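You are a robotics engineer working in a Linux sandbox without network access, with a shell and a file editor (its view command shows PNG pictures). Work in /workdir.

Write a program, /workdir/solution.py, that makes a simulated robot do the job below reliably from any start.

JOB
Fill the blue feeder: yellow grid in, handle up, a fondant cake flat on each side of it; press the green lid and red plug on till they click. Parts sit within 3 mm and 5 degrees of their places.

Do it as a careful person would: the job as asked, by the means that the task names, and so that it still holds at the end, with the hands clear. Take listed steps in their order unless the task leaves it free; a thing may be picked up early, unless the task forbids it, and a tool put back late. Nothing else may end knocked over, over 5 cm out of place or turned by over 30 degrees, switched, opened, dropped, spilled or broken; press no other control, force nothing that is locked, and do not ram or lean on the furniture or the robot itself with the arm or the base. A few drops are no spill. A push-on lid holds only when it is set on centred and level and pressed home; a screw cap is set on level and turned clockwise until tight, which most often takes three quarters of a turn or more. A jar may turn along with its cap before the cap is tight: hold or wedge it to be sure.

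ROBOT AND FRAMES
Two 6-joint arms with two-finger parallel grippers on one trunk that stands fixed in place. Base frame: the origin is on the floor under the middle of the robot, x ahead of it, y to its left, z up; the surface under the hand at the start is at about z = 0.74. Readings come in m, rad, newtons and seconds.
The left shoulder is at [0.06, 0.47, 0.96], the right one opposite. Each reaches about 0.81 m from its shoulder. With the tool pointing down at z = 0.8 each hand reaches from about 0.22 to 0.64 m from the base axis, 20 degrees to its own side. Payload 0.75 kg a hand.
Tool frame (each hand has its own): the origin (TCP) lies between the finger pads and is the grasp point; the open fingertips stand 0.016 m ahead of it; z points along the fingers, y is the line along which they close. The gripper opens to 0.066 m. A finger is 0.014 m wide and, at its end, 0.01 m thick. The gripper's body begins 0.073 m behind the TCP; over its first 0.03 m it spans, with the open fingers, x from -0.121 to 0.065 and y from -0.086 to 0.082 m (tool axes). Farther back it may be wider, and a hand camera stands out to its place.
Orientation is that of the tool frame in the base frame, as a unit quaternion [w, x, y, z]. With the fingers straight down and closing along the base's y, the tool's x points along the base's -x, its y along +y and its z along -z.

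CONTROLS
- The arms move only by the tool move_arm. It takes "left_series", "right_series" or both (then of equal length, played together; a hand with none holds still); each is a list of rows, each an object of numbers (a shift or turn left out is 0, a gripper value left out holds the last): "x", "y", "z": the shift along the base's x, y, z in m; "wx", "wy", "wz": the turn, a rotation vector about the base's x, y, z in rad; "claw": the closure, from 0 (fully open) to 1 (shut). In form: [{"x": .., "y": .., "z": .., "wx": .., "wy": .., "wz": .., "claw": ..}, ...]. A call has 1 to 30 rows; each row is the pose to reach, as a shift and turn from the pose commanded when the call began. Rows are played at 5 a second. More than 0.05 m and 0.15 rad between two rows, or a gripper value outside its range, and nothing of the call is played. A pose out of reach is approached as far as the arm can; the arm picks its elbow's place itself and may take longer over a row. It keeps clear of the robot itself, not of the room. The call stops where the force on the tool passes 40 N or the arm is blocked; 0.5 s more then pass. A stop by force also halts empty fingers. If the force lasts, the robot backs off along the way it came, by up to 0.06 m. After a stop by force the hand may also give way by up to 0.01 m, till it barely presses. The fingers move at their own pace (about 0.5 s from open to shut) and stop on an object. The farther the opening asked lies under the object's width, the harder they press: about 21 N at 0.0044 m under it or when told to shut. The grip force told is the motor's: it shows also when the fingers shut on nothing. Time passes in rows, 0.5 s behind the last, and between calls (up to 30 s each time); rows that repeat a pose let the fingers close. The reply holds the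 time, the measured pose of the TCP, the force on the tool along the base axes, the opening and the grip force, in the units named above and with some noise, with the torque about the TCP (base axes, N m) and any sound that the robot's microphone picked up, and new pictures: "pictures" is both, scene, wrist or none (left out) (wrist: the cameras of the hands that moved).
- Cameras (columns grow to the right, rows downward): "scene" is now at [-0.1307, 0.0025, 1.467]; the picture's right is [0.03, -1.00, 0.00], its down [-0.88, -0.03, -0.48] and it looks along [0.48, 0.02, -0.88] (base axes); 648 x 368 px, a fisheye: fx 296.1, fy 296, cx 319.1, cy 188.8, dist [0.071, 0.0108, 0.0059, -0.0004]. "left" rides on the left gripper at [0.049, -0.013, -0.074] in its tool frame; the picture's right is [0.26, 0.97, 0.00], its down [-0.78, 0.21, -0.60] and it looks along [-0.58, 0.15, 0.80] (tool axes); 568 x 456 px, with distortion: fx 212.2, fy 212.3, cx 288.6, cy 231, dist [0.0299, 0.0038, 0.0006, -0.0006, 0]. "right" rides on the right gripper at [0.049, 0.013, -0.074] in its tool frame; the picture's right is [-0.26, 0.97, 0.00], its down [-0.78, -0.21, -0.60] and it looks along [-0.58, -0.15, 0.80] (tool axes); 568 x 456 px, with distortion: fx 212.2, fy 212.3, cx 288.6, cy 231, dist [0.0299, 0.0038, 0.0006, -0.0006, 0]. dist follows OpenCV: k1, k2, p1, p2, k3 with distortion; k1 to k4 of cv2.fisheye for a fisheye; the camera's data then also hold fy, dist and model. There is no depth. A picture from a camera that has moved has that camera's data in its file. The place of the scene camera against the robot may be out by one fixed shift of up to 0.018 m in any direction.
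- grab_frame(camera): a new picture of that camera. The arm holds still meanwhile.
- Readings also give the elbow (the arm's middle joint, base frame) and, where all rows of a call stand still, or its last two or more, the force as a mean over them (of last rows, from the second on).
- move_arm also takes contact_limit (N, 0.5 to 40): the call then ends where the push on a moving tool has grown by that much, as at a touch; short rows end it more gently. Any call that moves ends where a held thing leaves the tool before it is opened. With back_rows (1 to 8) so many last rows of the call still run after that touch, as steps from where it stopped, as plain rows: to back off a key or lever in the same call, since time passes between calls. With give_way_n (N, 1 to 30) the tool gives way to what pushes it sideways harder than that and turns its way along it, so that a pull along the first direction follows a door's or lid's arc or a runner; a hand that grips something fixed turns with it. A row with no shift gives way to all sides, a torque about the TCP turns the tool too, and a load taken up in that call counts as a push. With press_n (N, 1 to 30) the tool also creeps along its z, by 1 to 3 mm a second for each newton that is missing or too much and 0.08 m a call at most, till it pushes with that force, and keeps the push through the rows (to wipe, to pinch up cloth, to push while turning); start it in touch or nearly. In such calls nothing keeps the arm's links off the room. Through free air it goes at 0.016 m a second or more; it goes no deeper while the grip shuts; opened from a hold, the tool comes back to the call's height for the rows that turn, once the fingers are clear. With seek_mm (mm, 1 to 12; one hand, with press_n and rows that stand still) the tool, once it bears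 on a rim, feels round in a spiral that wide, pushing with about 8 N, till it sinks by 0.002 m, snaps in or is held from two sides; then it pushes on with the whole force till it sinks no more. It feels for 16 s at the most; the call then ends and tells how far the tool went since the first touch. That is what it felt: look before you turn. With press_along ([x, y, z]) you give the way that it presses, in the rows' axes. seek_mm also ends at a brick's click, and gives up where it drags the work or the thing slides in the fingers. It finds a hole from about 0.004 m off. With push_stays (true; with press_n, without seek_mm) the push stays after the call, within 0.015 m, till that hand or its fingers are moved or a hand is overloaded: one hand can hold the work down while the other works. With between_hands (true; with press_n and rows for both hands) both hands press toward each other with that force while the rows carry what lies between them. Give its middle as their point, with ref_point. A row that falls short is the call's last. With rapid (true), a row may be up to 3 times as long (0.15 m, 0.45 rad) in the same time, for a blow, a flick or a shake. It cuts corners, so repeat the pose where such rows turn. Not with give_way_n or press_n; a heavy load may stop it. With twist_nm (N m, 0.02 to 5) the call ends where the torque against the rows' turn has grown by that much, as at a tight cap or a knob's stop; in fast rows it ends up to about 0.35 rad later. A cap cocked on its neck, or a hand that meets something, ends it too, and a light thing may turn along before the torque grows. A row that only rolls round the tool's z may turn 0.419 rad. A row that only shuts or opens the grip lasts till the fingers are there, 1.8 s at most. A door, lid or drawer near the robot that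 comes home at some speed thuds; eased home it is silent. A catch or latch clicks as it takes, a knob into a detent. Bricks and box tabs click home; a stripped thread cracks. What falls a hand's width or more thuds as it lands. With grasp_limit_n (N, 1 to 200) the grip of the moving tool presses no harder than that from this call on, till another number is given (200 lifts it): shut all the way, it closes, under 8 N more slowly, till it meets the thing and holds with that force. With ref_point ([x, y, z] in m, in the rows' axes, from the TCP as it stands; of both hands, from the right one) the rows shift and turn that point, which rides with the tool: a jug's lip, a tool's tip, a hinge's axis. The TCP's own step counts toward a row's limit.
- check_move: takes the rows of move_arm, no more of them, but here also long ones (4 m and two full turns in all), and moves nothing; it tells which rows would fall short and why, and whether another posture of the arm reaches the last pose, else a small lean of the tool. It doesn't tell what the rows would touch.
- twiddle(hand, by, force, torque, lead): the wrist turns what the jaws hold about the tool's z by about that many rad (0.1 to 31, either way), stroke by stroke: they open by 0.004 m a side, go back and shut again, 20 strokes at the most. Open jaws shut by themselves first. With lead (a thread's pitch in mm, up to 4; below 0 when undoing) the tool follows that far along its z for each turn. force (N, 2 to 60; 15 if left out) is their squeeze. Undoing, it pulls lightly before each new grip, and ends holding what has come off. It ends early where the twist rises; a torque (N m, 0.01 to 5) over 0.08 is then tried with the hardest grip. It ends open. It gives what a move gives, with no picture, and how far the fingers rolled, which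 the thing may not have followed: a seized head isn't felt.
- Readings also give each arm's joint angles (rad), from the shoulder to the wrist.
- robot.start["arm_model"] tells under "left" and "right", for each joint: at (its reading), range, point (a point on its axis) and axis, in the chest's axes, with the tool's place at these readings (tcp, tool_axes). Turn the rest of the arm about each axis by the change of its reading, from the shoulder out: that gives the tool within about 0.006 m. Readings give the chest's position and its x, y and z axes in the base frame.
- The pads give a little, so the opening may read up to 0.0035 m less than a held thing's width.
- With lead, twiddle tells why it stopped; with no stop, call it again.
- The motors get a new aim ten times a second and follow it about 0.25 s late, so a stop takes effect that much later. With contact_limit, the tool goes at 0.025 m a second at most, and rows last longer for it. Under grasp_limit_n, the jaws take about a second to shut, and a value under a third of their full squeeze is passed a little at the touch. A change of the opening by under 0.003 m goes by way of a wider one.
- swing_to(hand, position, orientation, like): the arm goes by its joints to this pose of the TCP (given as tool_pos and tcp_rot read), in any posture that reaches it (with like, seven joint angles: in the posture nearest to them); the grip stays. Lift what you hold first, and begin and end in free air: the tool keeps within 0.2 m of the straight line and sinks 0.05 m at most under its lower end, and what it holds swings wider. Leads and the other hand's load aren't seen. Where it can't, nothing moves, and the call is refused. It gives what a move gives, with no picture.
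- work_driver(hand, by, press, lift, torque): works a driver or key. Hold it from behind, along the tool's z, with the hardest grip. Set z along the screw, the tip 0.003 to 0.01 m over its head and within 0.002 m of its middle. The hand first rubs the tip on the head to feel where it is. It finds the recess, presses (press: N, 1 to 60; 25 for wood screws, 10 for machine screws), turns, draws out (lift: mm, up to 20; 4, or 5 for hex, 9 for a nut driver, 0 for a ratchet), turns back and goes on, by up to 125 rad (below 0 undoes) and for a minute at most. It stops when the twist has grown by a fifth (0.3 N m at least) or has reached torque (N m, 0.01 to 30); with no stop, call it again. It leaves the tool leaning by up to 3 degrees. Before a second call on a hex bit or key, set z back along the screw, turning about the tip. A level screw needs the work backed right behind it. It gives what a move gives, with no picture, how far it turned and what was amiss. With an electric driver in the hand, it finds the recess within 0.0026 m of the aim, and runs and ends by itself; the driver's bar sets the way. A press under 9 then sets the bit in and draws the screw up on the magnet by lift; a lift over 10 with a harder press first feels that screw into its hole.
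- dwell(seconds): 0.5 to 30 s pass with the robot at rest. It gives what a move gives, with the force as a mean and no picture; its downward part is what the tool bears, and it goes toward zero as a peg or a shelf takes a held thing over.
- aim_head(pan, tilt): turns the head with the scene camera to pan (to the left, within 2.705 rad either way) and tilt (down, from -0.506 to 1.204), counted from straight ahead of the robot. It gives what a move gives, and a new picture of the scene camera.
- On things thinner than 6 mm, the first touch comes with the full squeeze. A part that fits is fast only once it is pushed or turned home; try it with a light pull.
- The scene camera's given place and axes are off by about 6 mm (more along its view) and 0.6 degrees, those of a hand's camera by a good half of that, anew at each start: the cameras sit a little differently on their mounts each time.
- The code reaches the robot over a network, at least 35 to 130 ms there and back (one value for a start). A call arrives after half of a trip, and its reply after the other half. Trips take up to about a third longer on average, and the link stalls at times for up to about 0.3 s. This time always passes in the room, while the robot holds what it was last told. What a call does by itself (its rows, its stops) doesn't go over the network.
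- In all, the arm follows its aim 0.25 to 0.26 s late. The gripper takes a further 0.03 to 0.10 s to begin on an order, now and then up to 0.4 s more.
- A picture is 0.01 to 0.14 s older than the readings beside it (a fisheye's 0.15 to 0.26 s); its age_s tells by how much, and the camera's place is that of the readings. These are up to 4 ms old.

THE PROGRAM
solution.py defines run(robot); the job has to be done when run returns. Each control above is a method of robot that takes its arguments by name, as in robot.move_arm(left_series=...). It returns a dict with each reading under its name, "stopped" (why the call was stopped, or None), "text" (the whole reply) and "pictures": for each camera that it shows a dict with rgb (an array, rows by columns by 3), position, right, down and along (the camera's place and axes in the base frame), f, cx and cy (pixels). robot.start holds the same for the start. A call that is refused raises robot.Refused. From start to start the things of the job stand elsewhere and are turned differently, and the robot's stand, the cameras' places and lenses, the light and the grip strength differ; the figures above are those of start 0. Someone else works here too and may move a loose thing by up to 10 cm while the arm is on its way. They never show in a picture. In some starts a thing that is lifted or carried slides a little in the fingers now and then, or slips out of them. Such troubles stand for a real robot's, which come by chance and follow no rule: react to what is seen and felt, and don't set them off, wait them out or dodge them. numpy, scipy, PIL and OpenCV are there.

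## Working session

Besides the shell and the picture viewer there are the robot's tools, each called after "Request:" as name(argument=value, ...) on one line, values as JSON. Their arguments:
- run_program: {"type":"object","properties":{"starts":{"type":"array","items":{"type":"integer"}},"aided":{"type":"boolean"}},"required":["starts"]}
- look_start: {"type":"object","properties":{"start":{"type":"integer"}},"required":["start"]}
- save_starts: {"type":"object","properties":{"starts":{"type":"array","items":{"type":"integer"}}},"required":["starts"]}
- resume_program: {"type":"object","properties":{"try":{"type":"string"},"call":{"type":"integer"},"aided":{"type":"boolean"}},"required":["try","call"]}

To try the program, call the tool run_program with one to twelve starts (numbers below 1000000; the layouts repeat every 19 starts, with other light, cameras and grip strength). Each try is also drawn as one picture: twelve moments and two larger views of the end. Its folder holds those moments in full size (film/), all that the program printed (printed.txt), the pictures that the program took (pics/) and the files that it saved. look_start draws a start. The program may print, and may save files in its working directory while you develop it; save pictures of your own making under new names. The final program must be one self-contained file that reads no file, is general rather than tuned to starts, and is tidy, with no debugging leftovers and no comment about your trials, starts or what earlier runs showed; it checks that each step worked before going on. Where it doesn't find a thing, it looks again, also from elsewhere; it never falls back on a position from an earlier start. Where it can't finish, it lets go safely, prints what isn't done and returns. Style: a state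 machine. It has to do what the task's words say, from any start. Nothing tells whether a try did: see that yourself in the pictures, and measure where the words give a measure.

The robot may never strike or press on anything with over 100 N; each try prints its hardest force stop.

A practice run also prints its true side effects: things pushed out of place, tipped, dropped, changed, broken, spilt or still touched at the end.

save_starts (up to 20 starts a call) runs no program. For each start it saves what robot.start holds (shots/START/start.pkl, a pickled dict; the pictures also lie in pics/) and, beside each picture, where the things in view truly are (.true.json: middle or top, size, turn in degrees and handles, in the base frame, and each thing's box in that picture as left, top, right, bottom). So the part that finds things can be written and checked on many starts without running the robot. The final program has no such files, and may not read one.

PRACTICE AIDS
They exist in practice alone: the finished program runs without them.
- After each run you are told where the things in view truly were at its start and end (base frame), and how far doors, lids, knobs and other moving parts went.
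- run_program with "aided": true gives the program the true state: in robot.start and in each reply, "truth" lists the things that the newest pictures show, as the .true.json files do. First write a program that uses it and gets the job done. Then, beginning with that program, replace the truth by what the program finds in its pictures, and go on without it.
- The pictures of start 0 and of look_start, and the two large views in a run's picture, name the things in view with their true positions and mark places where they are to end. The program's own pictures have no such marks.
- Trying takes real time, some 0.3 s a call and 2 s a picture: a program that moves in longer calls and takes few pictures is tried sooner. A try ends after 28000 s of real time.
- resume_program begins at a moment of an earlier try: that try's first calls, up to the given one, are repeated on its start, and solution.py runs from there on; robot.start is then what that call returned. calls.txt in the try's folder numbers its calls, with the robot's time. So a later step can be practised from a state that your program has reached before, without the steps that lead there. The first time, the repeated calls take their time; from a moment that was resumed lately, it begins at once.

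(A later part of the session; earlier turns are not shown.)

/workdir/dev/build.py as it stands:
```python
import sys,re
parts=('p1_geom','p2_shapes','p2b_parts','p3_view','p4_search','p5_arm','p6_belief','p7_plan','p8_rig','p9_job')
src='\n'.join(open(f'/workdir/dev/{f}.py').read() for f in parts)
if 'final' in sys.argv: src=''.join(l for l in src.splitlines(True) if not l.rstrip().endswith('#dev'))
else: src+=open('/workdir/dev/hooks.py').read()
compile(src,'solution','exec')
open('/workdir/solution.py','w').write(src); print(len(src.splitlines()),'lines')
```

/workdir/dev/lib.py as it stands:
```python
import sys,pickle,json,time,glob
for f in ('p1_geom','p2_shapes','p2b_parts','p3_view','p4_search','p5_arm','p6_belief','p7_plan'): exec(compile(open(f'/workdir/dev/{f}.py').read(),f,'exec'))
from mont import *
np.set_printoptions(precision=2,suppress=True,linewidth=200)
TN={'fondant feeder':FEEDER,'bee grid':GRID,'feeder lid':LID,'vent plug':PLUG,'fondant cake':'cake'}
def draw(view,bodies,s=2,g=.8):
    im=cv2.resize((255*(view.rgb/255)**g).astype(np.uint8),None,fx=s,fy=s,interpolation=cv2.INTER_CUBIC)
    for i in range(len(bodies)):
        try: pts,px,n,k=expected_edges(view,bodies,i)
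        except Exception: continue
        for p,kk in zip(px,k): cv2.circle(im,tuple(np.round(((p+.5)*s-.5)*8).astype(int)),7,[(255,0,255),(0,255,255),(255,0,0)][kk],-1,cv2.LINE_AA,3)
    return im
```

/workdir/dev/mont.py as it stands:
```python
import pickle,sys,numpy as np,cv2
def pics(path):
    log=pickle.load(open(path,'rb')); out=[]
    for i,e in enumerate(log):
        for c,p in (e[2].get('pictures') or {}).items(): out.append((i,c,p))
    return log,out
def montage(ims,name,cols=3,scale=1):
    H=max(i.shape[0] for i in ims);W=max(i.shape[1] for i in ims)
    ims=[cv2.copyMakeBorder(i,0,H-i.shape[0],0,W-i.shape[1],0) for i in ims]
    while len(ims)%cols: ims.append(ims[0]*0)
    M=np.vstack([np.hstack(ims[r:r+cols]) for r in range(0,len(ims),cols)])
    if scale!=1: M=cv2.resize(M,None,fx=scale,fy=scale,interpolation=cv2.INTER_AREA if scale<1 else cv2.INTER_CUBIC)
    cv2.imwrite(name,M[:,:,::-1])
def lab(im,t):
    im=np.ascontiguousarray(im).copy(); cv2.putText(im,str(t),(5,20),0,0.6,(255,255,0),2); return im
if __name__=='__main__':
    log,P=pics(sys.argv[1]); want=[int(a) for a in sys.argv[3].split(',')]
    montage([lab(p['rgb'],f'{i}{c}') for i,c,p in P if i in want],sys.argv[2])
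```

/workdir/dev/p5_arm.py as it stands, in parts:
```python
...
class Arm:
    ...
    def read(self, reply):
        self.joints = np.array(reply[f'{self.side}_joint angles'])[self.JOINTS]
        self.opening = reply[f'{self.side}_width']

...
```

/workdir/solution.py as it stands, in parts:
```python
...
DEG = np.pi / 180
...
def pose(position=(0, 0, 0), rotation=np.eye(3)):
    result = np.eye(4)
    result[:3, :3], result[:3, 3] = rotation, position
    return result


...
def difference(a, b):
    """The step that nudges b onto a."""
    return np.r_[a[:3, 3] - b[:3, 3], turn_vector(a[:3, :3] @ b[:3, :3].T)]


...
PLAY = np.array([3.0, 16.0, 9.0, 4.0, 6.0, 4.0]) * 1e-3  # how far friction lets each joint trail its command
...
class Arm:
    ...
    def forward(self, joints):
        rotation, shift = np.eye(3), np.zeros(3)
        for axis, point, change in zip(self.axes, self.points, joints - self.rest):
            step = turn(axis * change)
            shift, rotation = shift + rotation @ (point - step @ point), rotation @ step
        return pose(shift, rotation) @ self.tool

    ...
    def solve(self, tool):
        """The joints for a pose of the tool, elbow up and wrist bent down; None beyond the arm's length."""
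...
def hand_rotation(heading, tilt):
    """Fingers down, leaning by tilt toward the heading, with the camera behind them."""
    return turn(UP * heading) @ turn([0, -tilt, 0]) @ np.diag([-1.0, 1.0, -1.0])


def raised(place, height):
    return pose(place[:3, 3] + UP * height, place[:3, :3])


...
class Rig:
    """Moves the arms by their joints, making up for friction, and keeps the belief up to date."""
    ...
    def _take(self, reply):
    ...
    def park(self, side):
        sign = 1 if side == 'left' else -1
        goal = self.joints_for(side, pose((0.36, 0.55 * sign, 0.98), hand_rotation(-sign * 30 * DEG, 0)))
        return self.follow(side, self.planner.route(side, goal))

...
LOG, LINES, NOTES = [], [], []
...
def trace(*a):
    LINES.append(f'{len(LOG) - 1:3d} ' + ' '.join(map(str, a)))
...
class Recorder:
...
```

View /workdir/my/a.png

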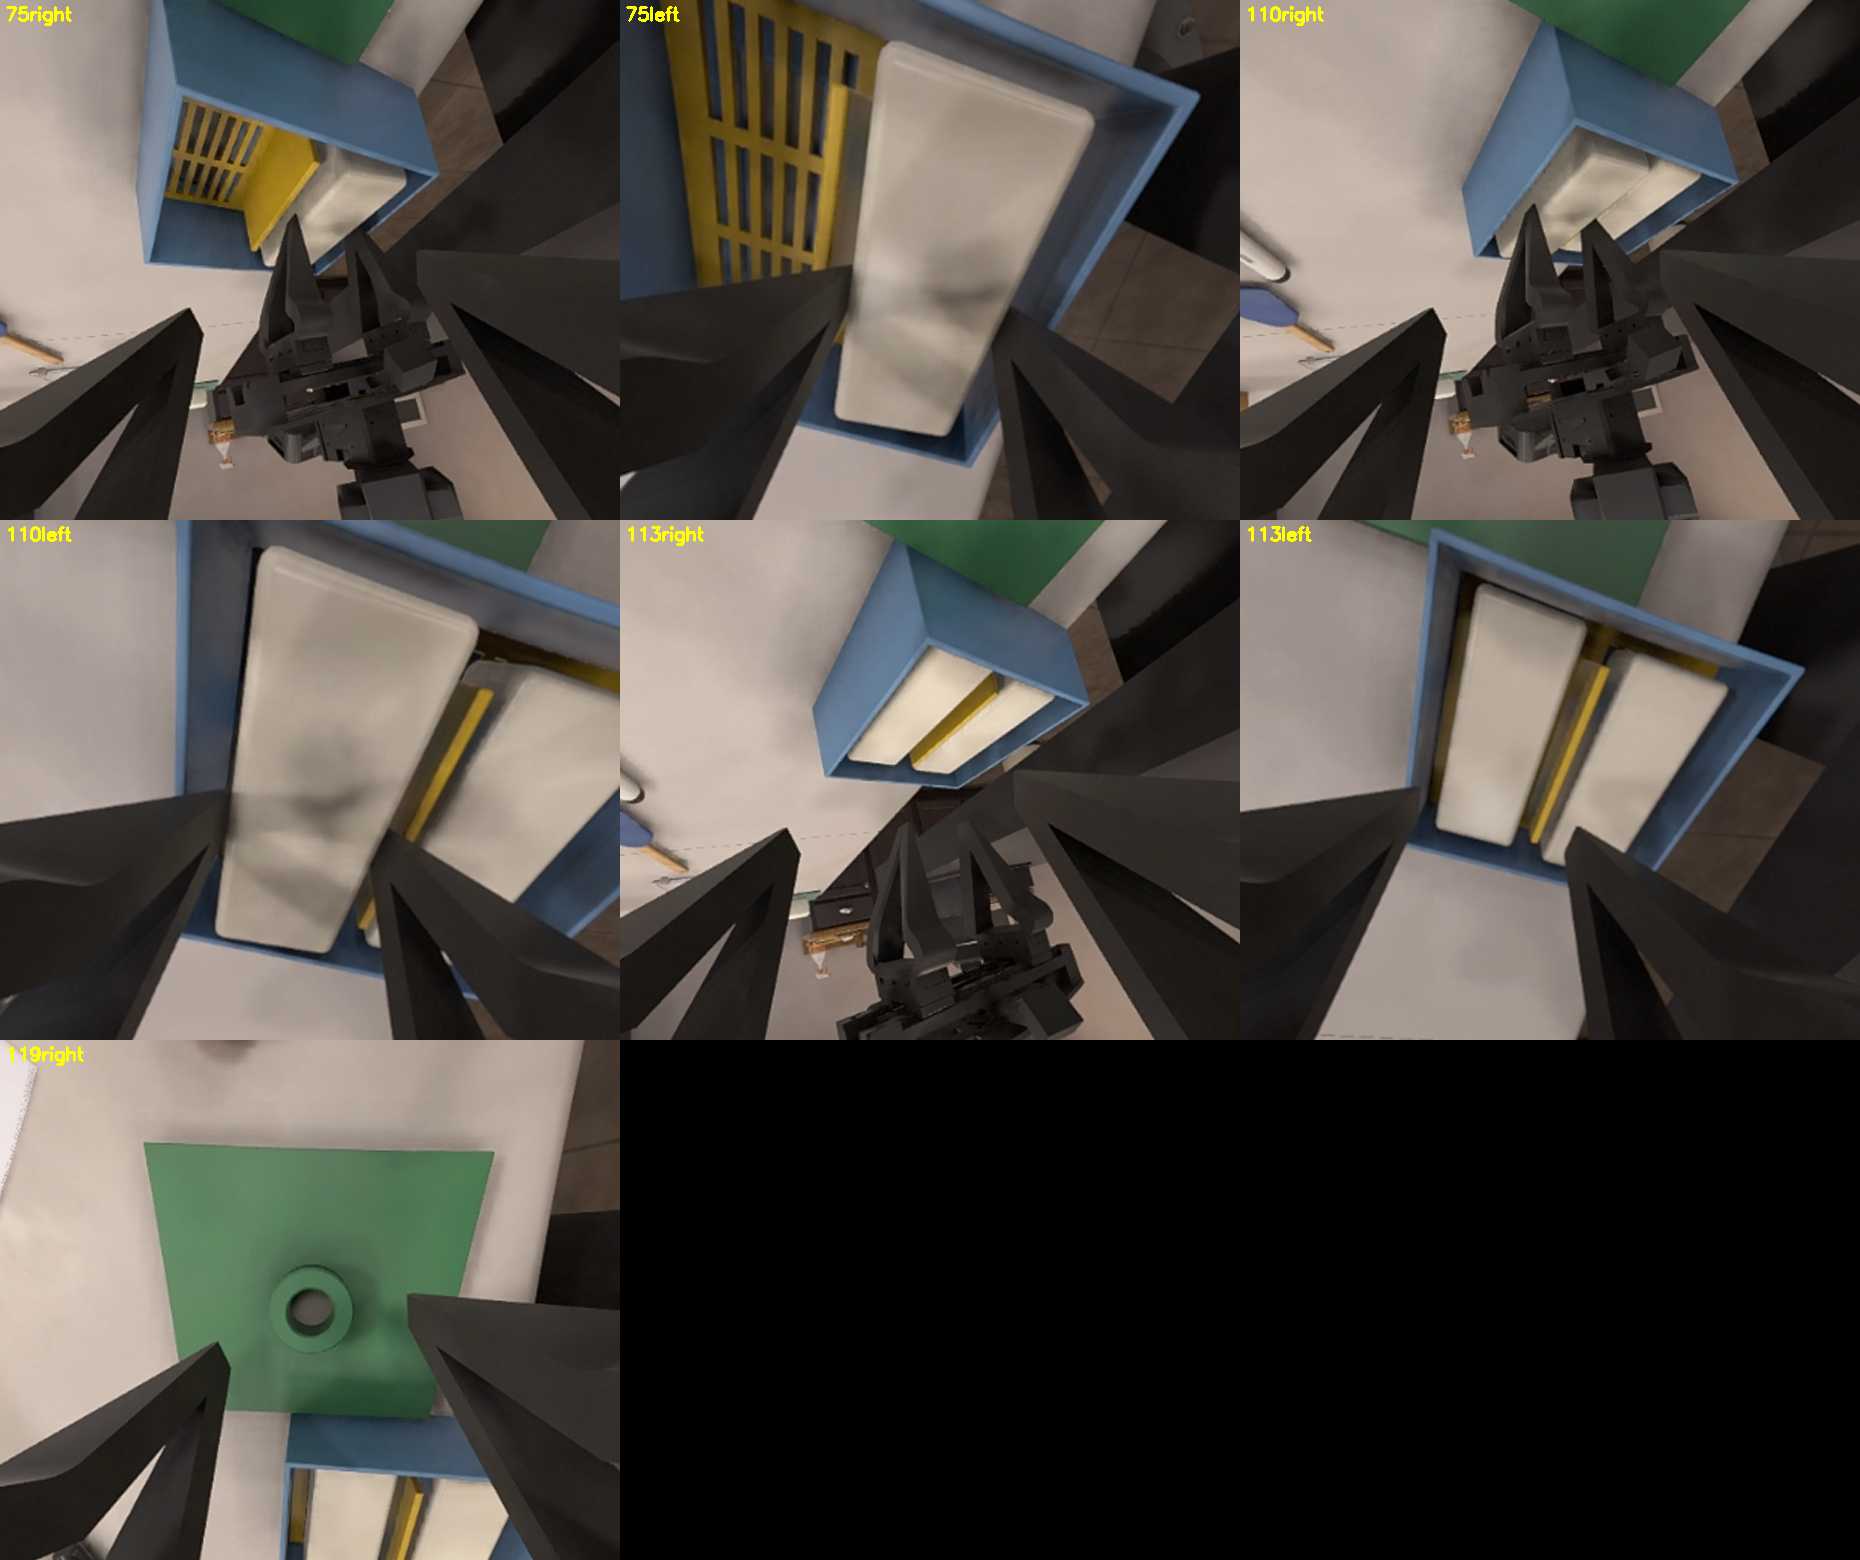

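```bash
cd /workdir; python3 dev/jt.py 005_start0 left 132-147 | cut -c1-12,108-; python3 dev/jt.py 005_start0 left 174-190| cut -c1-12,108-; python3 dev/jt.py 005_start0 left 60-75;python3 dev/jt.py 005_start0 left 96-110; python3 - <<'E'
exec(open('/workdir/dev/lib.py').read())
log=pickle.load(open('runs/005_start0/log.pkl','rb'))
for i in (36,41,68,75,78,110,113,119,147,149,153,156,190,192,199):
    T=log[i][2].get('truth'); 
    print(i,[(t['name'][-5:],t['centre'],t['yaw'],t['tilt']) for t in T if t['name'] in TN and t['centre'][1]<.13 and t['centre'][1]>0], log[i][2]['left_contact_force'])
E
```

```text
132 n28 dcmdq [ 779.0  594.0 -220.0  864.0 -221.0 -1236.0] lag [  -9.6   11.9  -19.8  -27.0    4.9   -1.6]
133 n 1 dcmd [   0.0    0.0    0.0    0.0    0.0   -2.0] lag [  -9.6   11.9  -19.8  -27.0    4.9    0.4]
134 n 1 dcmd [   0.0    0.0    0.0    0.0    0.0    0.0] lag [  -9.6   11.9  -19.8  -27.0    4.9    0.4]
135 n 1 dcmd [   0.0    2.0   -2.0    0.0    0.0    0.0] lag [  -9.6    9.9  -17.8  -27.0    4.9    0.4]
136 n 1 dcmd [   0.0    0.0    0.0    0.0    0.0    0.0] lag [  -9.6    9.9  -17.8  -27.0    4.9    0.4]
137 n 1 dcmd [   0.0    0.0   -2.0    0.0    0.0    0.0] lag [  -9.6    9.9  -15.8  -27.0    4.9    0.4]
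138 n 1 dcmd [   0.0    0.0    0.0    0.0    0.0    0.0] lag [  -9.6    9.9  -15.8  -27.0    4.9    0.4]
139 n 1 dcmd [  -2.0    1.0    0.0    2.0    0.0    0.0] lag [  -7.6    8.9  -15.8  -29.0    4.9    0.4]
140 n 1 dcmd [   0.0    0.0    0.0    0.0    0.0    0.0] lag [  -7.6    8.9  -15.8  -29.0    4.9    0.4]
141 n 1 dcmd [   0.0    0.0    0.0    0.0    0.0    0.0] lag [  -7.6    8.9  -15.8  -29.0    4.9    0.4]
142 n 1 dcmd [   0.0    0.0    0.0    0.0    0.0    0.0] lag [  -7.6    8.9  -15.8  -29.0    4.9    0.4]
143 n 1 dcmd [   0.0    0.0   -2.0    0.0    0.0    0.0] lag [  -7.6    8.9  -13.8  -29.0    4.9    0.4]
144 n 1 dcmd [   0.0    0.0    0.0    0.0    0.0    0.0] lag [  -7.6    8.9  -13.8  -29.0    4.9    0.4]
145 n 1 dcmd [   0.0    2.0    0.0    0.0    0.0    0.0] lag [  -7.6    6.9  -13.8  -29.0    4.9    0.4]
146 n 1 dcmd [   0.0    0.0    0.0    0.0    0.0    0.0] lag [  -7.6    6.9  -13.8  -29.0    4.9    0.4]
147 n 1 dcmd [   0.0    0.0    0.0    0.0    0.0    0.0] lag [  -7.6    6.9  -13.8  -29.0    4.9    0.4]
174 n28 dcmdq [ 914.0  250.0  -98.0 -410.0  -42.0 1332.0] lag [  -5.3   -9.3   21.1   -0.3  -34.0   22.6]
175 n28 dcmdq [ 426.0  108.0  -42.0 -196.0  -14.0  646.0] lag [ 526.9  114.1  -17.1 -220.1  -51.4  787.3]
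176 n 4 dcmd [  12.0   -7.0   21.0   -5.0  -17.0   52.0] lag [ 549.1  129.5  -41.3 -229.6  -35.3  785.4]
177 n 1 dcmd [   0.0    0.0    2.0    0.0    0.0    0.0] lag [ 549.1  129.5  -43.3 -229.6  -35.3  785.4]
178 n 1 dcmd [  23.0    0.0    2.0    0.0   -4.0    3.0] lag [ 526.1  129.5  -45.3 -229.6  -31.3  782.4]
179 n 1 dcmd [   0.0    0.0    0.0    2.0   -2.0    0.0] lag [ 526.1  129.5  -45.3 -231.6  -29.3  782.4]
180 n 1 dcmd [   5.0    0.0    0.0    0.0    0.0    6.0] lag [ 521.1  129.5  -45.3 -231.6  -29.3  776.4]
181 n 1 dcmd [   2.0   -2.0    0.0    0.0    0.0    0.0] lag [ 519.1  131.5  -45.3 -231.6  -29.3  776.4]
182 n 1 dcmd [  -9.0   -6.0    0.0    0.0    0.0   -6.0] lag [ 528.1  137.5  -45.3 -231.6  -29.3  782.4]
183 n 1 dcmd [   2.0    0.0    0.0    0.0    0.0    0.0] lag [ 526.1  137.5  -45.3 -231.6  -29.3  782.4]
184 n 1 dcmd [   9.0    0.0    2.0    0.0   -1.0    2.0] lag [ 517.1  137.5  -47.3 -231.6  -28.3  780.4]
185 n 1 dcmd [   2.0    0.0    0.0    0.0    0.0    0.0] lag [ 515.1  137.5  -47.3 -231.6  -28.3  780.4]
186 n 1 dcmd [ -13.0    0.0    0.0    0.0    0.0   -3.0] lag [ 528.1  137.5  -47.3 -231.6  -28.3  783.4]
187 n 1 dcmd [   2.0    0.0    0.0    0.0    0.0    0.0] lag [ 526.1  137.5  -47.3 -231.6  -28.3  783.4]
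188 n 1 dcmd [  12.0    0.0    0.0    2.0    0.0    3.0] lag [ 514.1  137.5  -47.3 -233.6  -28.3  780.4]
189 n 1 dcmd [   0.0    0.0    0.0    0.0    0.0    2.0] lag [ 514.1  137.5  -47.3 -233.6  -28.3  778.4]
190 n 1 dcmd [   0.0    0.0    0.0    0.0    0.0    0.0] lag [ 514.1  137.5  -47.3 -233.6  -28.3  778.4]
60 n 1 dcmd [   0.0    0.0    0.0    0.0    0.0    0.0] far [   0.0    0.0    0.0    0.0    0.0    0.0] dq [   0.0    0.0    0.0    0.0    0.0    0.0] lag [  -8.1  -32.0   61.7   -0.9  -78.5   -9.8]
61 n 6 dcmd [   2.4  -40.9   88.8    0.8 -129.0  -18.3] far [  -1.8   30.7  -66.6   -0.7   96.8   13.8] dq [   4.0  -16.0   83.0    0.0 -124.0  -16.0] lag [  -9.7  -56.8   67.4   -0.1  -83.5  -12.0]
62 n 1 dcmd [   0.0    0.0    0.0    0.0    0.0    0.0] far [   0.0    0.0    0.0    0.0    0.0    0.0] dq [   0.0   -2.0    0.0    0.0    0.0    0.0] lag [  -9.7  -54.8   67.4   -0.1  -83.5  -12.0]
63 n 7 dcmd [   4.7   37.8   -2.6  -13.1   -4.1   20.3] far [  -4.3  -46.6  -27.1   12.0   35.8   11.4] dq [   3.0    5.0    2.0  -12.0   -9.0   18.0] lag [  -8.0  -22.1   62.9   -1.2  -78.6   -9.8]
64 n 1 dcmd [   0.0    0.0    0.0    0.0    0.0    0.0] far [   0.0    0.0    0.0    0.0    0.0    0.0] dq [   0.0    2.0    0.0    0.0   -1.0    0.0] lag [  -8.0  -24.1   62.9   -1.2  -77.6   -9.8]
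65 n 8 dcmd [   4.5   -1.2   -3.8   -7.4    4.1    9.1] far [  -4.3  -46.2  -27.7    7.1   35.8   11.5] dq [   6.0    0.0   -7.0   -7.0    8.0   14.0] lag [  -9.5  -25.2   66.1   -1.6  -81.5  -14.6]
66 n 1 dcmd [   0.0    0.0    0.0    0.0    0.0    0.0] far [   0.0    0.0    0.0    0.0    0.0    0.0] dq [   0.0    0.0    2.0    0.0    0.0    0.0] lag [  -9.5  -25.2   64.1   -1.6  -81.5  -14.6]
67 n 8 dcmd [  -0.8   -1.9    2.3   -2.4   -4.5   -3.1] far [  -8.8  -46.0  -27.8    3.3   35.9    3.1] dq [  -4.0   -7.0    9.0   -2.0   -8.0   -9.0] lag [  -6.3  -20.1   57.3   -2.0  -78.0   -8.7]
68 n 1 dcmd [   0.0    0.0    0.0    0.0    0.0    0.0] far [   0.0    0.0    0.0    0.0    0.0    0.0] dq [   0.0    0.0    0.0    0.0    0.0    0.0] lag [  -6.3  -20.1   57.3   -2.0  -78.0   -8.7]
69 n 8 dcmd [   3.0    4.5   -5.6   -2.0    2.4    7.6] far [  -2.9  -46.1  -27.5   10.6   35.7   11.6] dq [   5.0    7.0  -13.0   -3.0    7.0   10.0] lag [  -8.3  -22.6   64.8   -1.1  -82.6  -11.1]
70 n 1 dcmd [   0.0    0.0    0.0    0.0    0.0    0.0] far [   0.0    0.0    0.0    0.0    0.0    0.0] dq [   0.0    0.0    2.0    0.0    0.0    0.0] lag [  -8.3  -22.6   62.8   -1.1  -82.6  -11.1]
71 n 8 dcmd [  -1.0   -3.4    6.2   -0.4   -4.8   -1.6] far [  -8.5  -46.2  -27.5   10.7   35.8   11.6] dq [  -1.0   -2.0    2.0    0.0   -2.0    0.0] lag [  -8.3  -24.0   66.9   -1.5  -85.4  -12.7]
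72 n 6 dcmd [  -0.0   27.8   18.9   -1.6  -46.7    0.3] far [   0.0  -20.9  -14.2    1.2   35.0   -0.2] dq [   1.0   28.0   19.0   -2.0  -45.0    0.0] lag [  -9.3  -24.2   66.8   -1.0  -87.1  -12.4]
73 n 1 dcmd [   0.0    0.0    0.0    0.0    0.0    0.0] far [   0.0    0.0    0.0    0.0    0.0    0.0] dq [   0.0    0.0    0.0    0.0    0.0    0.0] lag [  -9.3  -24.2   66.8   -1.0  -87.1  -12.4]
74 n10 dcmd [  -9.1   60.2   41.4   10.6 -127.2   36.2] far [   7.2  -53.1  -35.7   -8.3  111.1  -30.6] dq [  -3.0   33.0   37.0    5.0 -119.0   35.0] lag [ -15.4    3.0   71.2    4.6  -95.3  -11.2]
75 n 1 dcmd [   0.0    0.0    0.0    0.0    0.0    0.0] far [   0.0    0.0    0.0    0.0    0.0    0.0] dq [   0.0    0.0    0.0    0.0    0.0    2.0] lag [ -15.4    3.0   71.2    4.6  -95.3  -13.2]
96 n28 dcmd [ 512.1  151.6 -371.8  -25.9  228.3 1374.0] far [-493.2 -146.2  358.3   25.2 -220.4 -1323.2] dq [ 494.0  185.0 -428.0    7.0  277.0 1337.0] lag [ -12.7  -33.2   62.4    0.7  -76.5   -7.3]
97 n 3 dcmd [   0.0    0.0    0.0    0.0    0.0    0.0] far [   0.0    0.0    0.0    0.0    0.0    0.0] dq [   0.0    0.0    0.0   -2.0    0.0    0.0] lag [ -12.7  -33.2   62.4    2.7  -76.5   -7.3]
98 n 1 dcmd [   0.0    0.0    0.0    0.0    0.0    0.0] far [   0.0    0.0    0.0    0.0    0.0    0.0] dq [   0.0    2.0   -3.0    0.0    2.0    0.0] lag [ -12.7  -35.2   65.4    2.7  -78.5   -7.3]
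99 n 1 dcmd [   0.0    0.0    0.0    0.0    0.0    0.0] far [   0.0    0.0    0.0    0.0    0.0    0.0] dq [   0.0    1.0   -2.0    0.0    0.0    0.0] lag [ -12.7  -36.2   67.4    2.7  -78.5   -7.3]
100 n 1 dcmd [   0.0    0.0    0.0    0.0    0.0    0.0] far [   0.0    0.0    0.0    0.0    0.0    0.0] dq [   0.0    0.0    0.0    0.0    0.0    0.0] lag [ -12.7  -36.2   67.4    2.7  -78.5   -7.3]
101 n 6 dcmd [  -0.2  -57.9  109.1   14.7 -145.0   -2.9] far [   0.1   43.5  -81.9  -11.1  108.8    2.2] dq [   0.0  -29.0  103.0   14.0 -140.0    0.0] lag [ -12.8  -65.2   73.5    3.4  -83.6  -10.2]
102 n 1 dcmd [   0.0    0.0    0.0    0.0    0.0    0.0] far [   0.0    0.0    0.0    0.0    0.0    0.0] dq [   0.0    0.0    0.0    0.0    0.0    0.0] lag [ -12.8  -65.2   73.5    3.4  -83.6  -10.2]
103 n 7 dcmd [   1.6   33.9   -5.6  -12.8    1.2    3.2] far [  -9.2  -43.8  -29.3  -10.2   34.9   -3.4] dq [   0.0    0.0   -5.0  -16.0    2.0    6.0] lag [ -11.2  -31.2   72.8    6.6  -84.3  -13.0]
104 n 1 dcmd [   0.0    0.0    0.0    0.0    0.0    0.0] far [   0.0    0.0    0.0    0.0    0.0    0.0] dq [   0.0    0.0    0.0    0.0    0.0    0.0] lag [ -11.2  -31.2   72.8    6.6  -84.3  -13.0]
105 n 8 dcmd [   2.1    2.2   -2.4    1.6    0.5   -1.5] far [  -3.4  -44.0  -28.9   -9.7   34.7  -11.7] dq [   0.0    7.0   -7.0    4.0    4.0   -4.0] lag [  -9.1  -36.0   77.4    4.1  -87.8  -10.5]
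106 n 1 dcmd [   0.0    0.0    0.0    0.0    0.0    0.0] far [   0.0    0.0    0.0    0.0    0.0    0.0] dq [   0.0    0.0    0.0    0.0    0.0    0.0] lag [  -9.1  -36.0   77.4    4.1  -87.8  -10.5]
107 n 6 dcmd [   2.5   21.2   21.5  -13.7  -44.8    6.0] far [  -1.9  -15.9  -16.1   10.2   33.6   -4.5] dq [   3.0   17.0   21.0   -9.0  -39.0    9.0] lag [  -9.6  -31.9   77.9   -0.5  -93.6  -13.5]
108 n 1 dcmd [   0.0    0.0    0.0    0.0    0.0    0.0] far [   0.0    0.0    0.0    0.0    0.0    0.0] dq [   0.0    0.0    0.0    0.0   -1.0    0.0] lag [  -9.6  -31.9   77.9   -0.5  -92.6  -13.5]
109 n10 dcmd [  -1.5   66.2   22.3   14.2  -88.9  -11.4] far [   1.4  -58.3  -18.9  -11.5   77.5   11.0] dq [   2.0   33.0   24.0    9.0  -83.0  -16.0] lag [ -13.1    1.3   76.2    4.6  -98.5   -8.8]
110 n 1 dcmd [   0.0    0.0    0.0    0.0    0.0    0.0] far [   0.0    0.0    0.0    0.0    0.0    0.0] dq [   0.0    0.0    2.0    0.0    0.0   -2.0] lag [ -13.1    1.3   74.2    4.6  -98.5   -6.8]Traceback (most recent call last):
  File "<stdin>", line 1, in <module>
  File "<string>", line 3, in <module>
ModuleNotFoundError: No module named 'mont'
```

```bash
cd /workdir; sed -i 's/^from mont import \*/sys.path.insert(0,"\/workdir\/dev"); from mont import */' dev/lib.py; python3 - <<'E'
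exec(open('/workdir/dev/lib.py').read())
log=pickle.load(open('runs/005_start0/log.pkl','rb'))
for i in (36,41,68,75,78,110,113,119,147,149,153,156,190,192,199):
    T=log[i][2].get('truth'); 
    print(i,[(t['name'][-5:],t['centre'],t['yaw'],t['tilt']) for t in T if t['name'] in TN and t['centre'][1]<.13 and t['centre'][1]>0], log[i][2]['left_contact_force'])
print(log[175][2]['text']); print(log[67][1])
E
sed -n 66,69p runs/005_start0/calls.txt | cut -c1-600
cat > dev/x1.py <<'E'

def run(robot):
    robot=Recorder(robot)
    rig=Rig(robot); side='left'; arm=rig.arms[side]
    np.set_printoptions(precision=1,formatter={'float':'{:6.1f}'.format},linewidth=200)
    st={'q':arm.joints.copy()}
    def go(qs,tag):
        o=arm.forward(st['q']); q0=arm.joints; c0=st['q']
        rows=[dict(zip(('x','y','z','wx','wy','wz'),map(float,difference(arm.forward(q),o)))) for q in qs]
        rep=rig._take(robot.move_arm(left_series=rows)); st['q']=qs[-1]
        trace(tag,'dcmd',(qs[-1]-c0)*1e3,'dq',(arm.joints-q0)*1e3,'lag',(qs[-1]-arm.joints)*1e3,rep['left_contact_force'],rep['left_moment'])
    lin=lambda a,b,n: list(np.linspace(a,b,n+1)[1:])
    try:
      rig.park('right')
      for P in (pose((0.36,0.06,0.86),hand_rotation(-np.pi/2,0)),pose((0.48,0.03,0.86),hand_rotation(-np.pi/2,30*DEG))):
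        g=arm.solve(P); up=arm.solve(raised(P,0.009)); d=g-up; w=np.where(d<0,-1,1)
        go(lin(st['q'],g,28),'move')
        back=g-w*(np.maximum(abs(d),3e-3)+2*PLAY)
        for k in range(5): go(lin(g,back,2)+lin(back,g,2)[:1]+[g-(g-back)/8,g,g],'A')
        for k in range(4): go(lin(g,back,2)+[back]+lin(back,g,8)+[g],'B')
        rng=np.random.default_rng(0)
        for k in range(6):
            e=rng.normal(size=6)*0.003
            go(lin(st['q'],back+e,2)+lin(back+e,g+e,2)[:1]+[g+e-(g-back)/8,g+e,g+e],'A+')
        for k in range(6):
            e=rng.normal(size=6)*0.003
            go(lin(st['q'],back+e,2)+[back+e]+lin(back+e,g+e,8)+[g+e],'B+')
        for k in range(8): go([st['q']+w*0.003],'C')
        for k in range(14): go([st['q']-w*0.005],'D')
        for k in range(14): go([st['q']+w*0.005]*2,'E')
    finally:
        open('trace.txt','w').write('\n'.join(LINES)+'\n')
E
python3 dev/build.py; cat dev/x1.py >> solution.py
```

```text
36 [('eeder', [0.326, 0.061, 0.767], -97.0, 0), (' grid', [0.325, 0.059, 0.8], 83.0, 3)] [4.7, 6.9, 2.1]
41 [('eeder', [0.304, 0.045, 0.767], -102.0, 0), (' grid', [0.303, 0.045, 0.767], 78.0, 0)] [12.5, -15.7, -30.6]
68 [('eeder', [0.304, 0.045, 0.767], -102.0, 0), (' grid', [0.303, 0.045, 0.767], 78.0, 0), (' cake', [0.275, 0.053, 0.818], -102.0, 3)] [0.7, -1.4, 1.2]
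75 [('eeder', [0.306, 0.041, 0.767], -101.0, 0), (' grid', [0.306, 0.04, 0.766], 79.0, 0), (' cake', [0.277, 0.046, 0.777], -99.0, 5)] [-1.4, 1.9, 18.9]
78 [('eeder', [0.3, 0.044, 0.767], -101.0, 0), (' grid', [0.299, 0.044, 0.766], 79.0, 0), (' cake', [0.272, 0.053, 0.766], -102.0, 0)] [0.0, -2.2, -5.7]
110 [('eeder', [0.302, 0.041, 0.767], -102.0, 0), (' grid', [0.3, 0.041, 0.766], 78.0, 0), (' cake', [0.331, 0.034, 0.779], -102.0, 3), (' cake', [0.274, 0.05, 0.766], -103.0, 0)] [-2.3, 2.4, 22.8]
113 [('eeder', [0.304, 0.041, 0.767], -103.0, 0), (' grid', [0.303, 0.041, 0.766], 77.0, 0), (' cake', [0.333, 0.034, 0.766], -102.0, 0), (' cake', [0.274, 0.05, 0.766], -103.0, 0)] [0.7, -1.1, -4.9]
119 [('eeder', [0.304, 0.041, 0.767], -103.0, 0), (' grid', [0.303, 0.041, 0.766], 77.0, 0), (' cake', [0.333, 0.034, 0.766], -102.0, 0), (' cake', [0.274, 0.05, 0.766], -103.0, 0)] [6.2, 1.4, -0.3]
147 [('eeder', [0.305, 0.047, 0.767], -100.0, 0), (' grid', [0.304, 0.047, 0.766], 80.0, 0), (' cake', [0.335, 0.041, 0.766], -100.0, 0), (' cake', [0.275, 0.055, 0.766], -100.0, 0), ('r lid', [0.306, 0.047, 0.801], 80.0, 0)] [-1.9, 0.2, 1.0]
149 [('eeder', [0.306, 0.048, 0.767], -100.0, 0), (' grid', [0.305, 0.047, 0.766], 80.0, 0), (' cake', [0.335, 0.041, 0.766], -100.0, 0), (' cake', [0.275, 0.055, 0.766], -100.0, 0), ('r lid', [0.306, 0.048, 0.801], 80.0, 0)] [-2.3, 0.2, 0.6]
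153 [('eeder', [0.309, 0.055, 0.767], -100.0, 0), (' grid', [0.308, 0.054, 0.766], 80.0, 0), (' cake', [0.338, 0.048, 0.766], -99.0, 0), (' cake', [0.279, 0.061, 0.766], -100.0, 0), ('r lid', [0.309, 0.055, 0.8], 80.0, 0)] [-0.8, 1.1, 0.3]
156 [('eeder', [0.307, 0.052, 0.767], -99.0, 0), (' grid', [0.306, 0.051, 0.766], 81.0, 0), (' cake', [0.336, 0.045, 0.766], -99.0, 0), (' cake', [0.277, 0.058, 0.766], -100.0, 0), ('r lid', [0.307, 0.052, 0.8], 81.0, 0)] [-0.6, 1.4, 0.2]
190 [('eeder', [0.307, 0.052, 0.767], -99.0, 0), ('r lid', [0.307, 0.052, 0.8], 81.0, 0), (' plug', [0.307, 0.052, 0.821], -132.0, 1)] [-0.4, 1.9, 0.0]
192 [('eeder', [0.308, 0.053, 0.767], -99.0, 0), ('r lid', [0.308, 0.053, 0.8], 81.0, 0), (' plug', [0.307, 0.053, 0.817], -131.0, 0)] [0.1, 0.1, 1.3]
199 [('eeder', [0.313, 0.055, 0.767], -100.0, 0), ('r lid', [0.313, 0.055, 0.8], 80.0, 0), (' plug', [0.313, 0.055, 0.817], -132.0, 0)] [1.0, 2.8, 3.6]
t: 477.3
left_tool_pos: [0.3284, 0.1987, 0.9453]
left_tcp_rot: [0.21, 0.051, 0.957, 0.194]
left_contact_force: [-1.6, 8.4, 1.5]
left_moment: [-0.37, 0.1, -0.23]
left_width: 0.0445
left_grip_force: 0.0
left_joint angles: [1.075, 0.197, 0.0, 1.82, -0.592, 1.302, 1.182]
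left_elbow: [0.1141, 0.3672, 1.2428]
left hand out of reach, approached as far as the arm can: row 14 (row 14: the arm would meet the other arm; short by 0.011 m and 0.017 rad)
right_tool_pos: [0.31, 0.0513, 0.8626]
right_tcp_rot: [0.028, -0.448, 0.892, 0.059]
right_contact_force: [-2.6, -7.9, -0.1]
right_moment: [0.59, -0.16, 0.12]
right_width: 0.029
right_grip_force: 21.2
right_joint angles: [1.103, 0.827, 0.0, 0.941, 0.063, 1.26, 0.155]
right_elbow: [0.1776, -0.236, 1.1192]
left joints allow a turn about the tool's z of: [0.524, 0.0]
chest position: [-0.0, -0.0001, 0.96]
chest axes: [[1.0, 0.0, 0.0], [0.0, 1.0, 0.0], [0.0, 0.0, 1.0]]
head pan, tilt: [0.049, 0.949]
stops so far: 1
{'left_series': [{'x': 0.002562732666567258, 'y': -0.0017593471958601281, 'z': 0.009558078762460287, 'wx': -0.012494345497904624, 'wy': -0.006383712015354658, 'wz': 0.003526407162867864}, {'x': 0.005044192115237045, 'y': -0.0033232529954002055, 'z': 0.019182049578497007, 'wx': -0.024971728156781923, 'wy': -0.012800561763422884, 'wz': 0.00705267249001618}, {'x': 0.007441816573387938, 'y': -0.004691108544004063, 'z': 0.028867312813824375, 'wx': -0.037432113806656, 'wy': -0.019250552566585807, 'wz': 0.010578342325534474}, {'x': 0.005309956732092946, 'y': -0.003296291160879705, 'z': 0.019294527245945825, 'wx': -0.02580222168836676, 'wy': -0.014110249372439964, 'wz': 0.005841308756682841}, {'x': 0.003092872204261188, 'y': -0.0017113239713111295, 'z': 0.009781570568375475, 'wx': -0.014172770029599891, 'wy': -0.008971835374673756, 'wz': 0.0010756114090337745}, {'x': 0.00137554008320806, 'y': -0.00039822036006809114, 'z': 0.0026888458073429655, 'wx': -0.005451122159561482, 'wy': -0.0051188386057157646, 'wz': -0.0025169299696573993}, {'x': 0.000792908990993102, 'y': 6.310860774694227e-05, 'z': 0.0003329783031909006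, 'wx': -0.002544010626716664, 'wy': -0.003834602889014857, 'wz': -0.0037178472978638757}, {'x': 0.000792908990993102, 'y': 6.310860774694227e-05, 'z': 0.0003329783031909006, 'wx': -0.002544010626716664, 'wy': -0.003834602889014857, 'wz': -0.0037178472978638757}]}
66 183.4 s move_arm
67 186.9 s move_arm
68 187.8 s move_arm
69 191.2 s move_arm
1262 lines
```

Request:
run_program(starts=[0], aided=true)

```text
start 0: the program ran to its end; ended at 187 s after 118 calls; force stops 0; side effects: none; picture: runs/006_start0/film.png
truly, at the start (base frame, m): fondant feeder middle [0.34, 0.064, 0.767], turned -94.0 degrees; bee grid middle [0.319, 0.212, 0.762], turned -97.0 degrees; fondant cake middle [0.406, 0.47, 0.759], turned 162.0 degrees; fondant cake middle [0.329, 0.319, 0.759], turned 171.0 degrees; feeder lid middle [0.335, -0.087, 0.754], turned -100.0 degrees; vent plug middle [0.354, -0.201, 0.751], turned 70.0 degrees; marker pen middle [0.53, 0.13, 0.749], turned -82.0 degrees; silicone spatula middle [0.56, 0.36, 0.746], turned -86.0 degrees; top wax paper sheet middle [0.614, -0.193, 0.741]; middle wax paper sheet middle [0.613, -0.195, 0.741]; bottom wax paper sheet middle [0.612, -0.197, 0.74]; kitchen scale middle [0.34, -0.335, 0.749], turned -90.0 degrees; wire bow middle [0.548, 0.7, 0.75], turned -90.0 degrees; opened carton front flap middle [0.788, 0.117, 0.985], turned to -0.0 degrees (shut 0.0, open 150.0)
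truly, at the end (base frame, m): fondant feeder middle [0.34, 0.064, 0.767], turned -94.0 degrees; bee grid middle [0.319, 0.212, 0.762], turned -97.0 degrees; fondant cake middle [0.406, 0.47, 0.759], turned 162.0 degrees; fondant cake middle [0.329, 0.319, 0.759], turned 171.0 degrees; feeder lid middle [0.335, -0.087, 0.754], turned -100.0 degrees; vent plug middle [0.354, -0.201, 0.751], turned 70.0 degrees; marker pen middle [0.53, 0.13, 0.749], turned -82.0 degrees; top wax paper sheet middle [0.614, -0.193, 0.741]; middle wax paper sheet middle [0.613, -0.195, 0.741]; bottom wax paper sheet middle [0.612, -0.197, 0.74]; kitchen scale tare button middle [0.264, -0.39, 0.759], slid to -0.0 (shut 0.0, open 0.002); silicone spatula middle [0.56, 0.36, 0.746], turned -86.0 degrees; kitchen scale middle [0.34, -0.335, 0.749], turned -90.0 degrees; opened carton front flap middle [0.788, 0.117, 0.985], turned to -0.0 degrees (shut 0.0, open 150.0); opened carton left flap middle [0.818, 0.181, 0.989], turned to -0.0 degrees (shut 0.0, open 150.0); yellow-ended wooden block middle [0.719, -0.322, 0.797], turned -135.0 degrees
truly, parts that move: opened carton front flap turns from 0 (shut) to 150 (open) degrees: -0 at the start, -0 to -0 on the way, -0 at the end; opened carton left flap turns from 0 (shut) to 150 (open) degrees: -0 at the start, -0 to -0 on the way, -0 at the end; opened carton right flap turns from 0 (shut) to 150 (open) degrees: -0 at the start, -0 to -0 on the way, -0 at the end; kitchen scale tare button slides from 0 (shut) to 2 (open) mm: -0 at the start, -0 to -0 on the way, -0 at the end
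```

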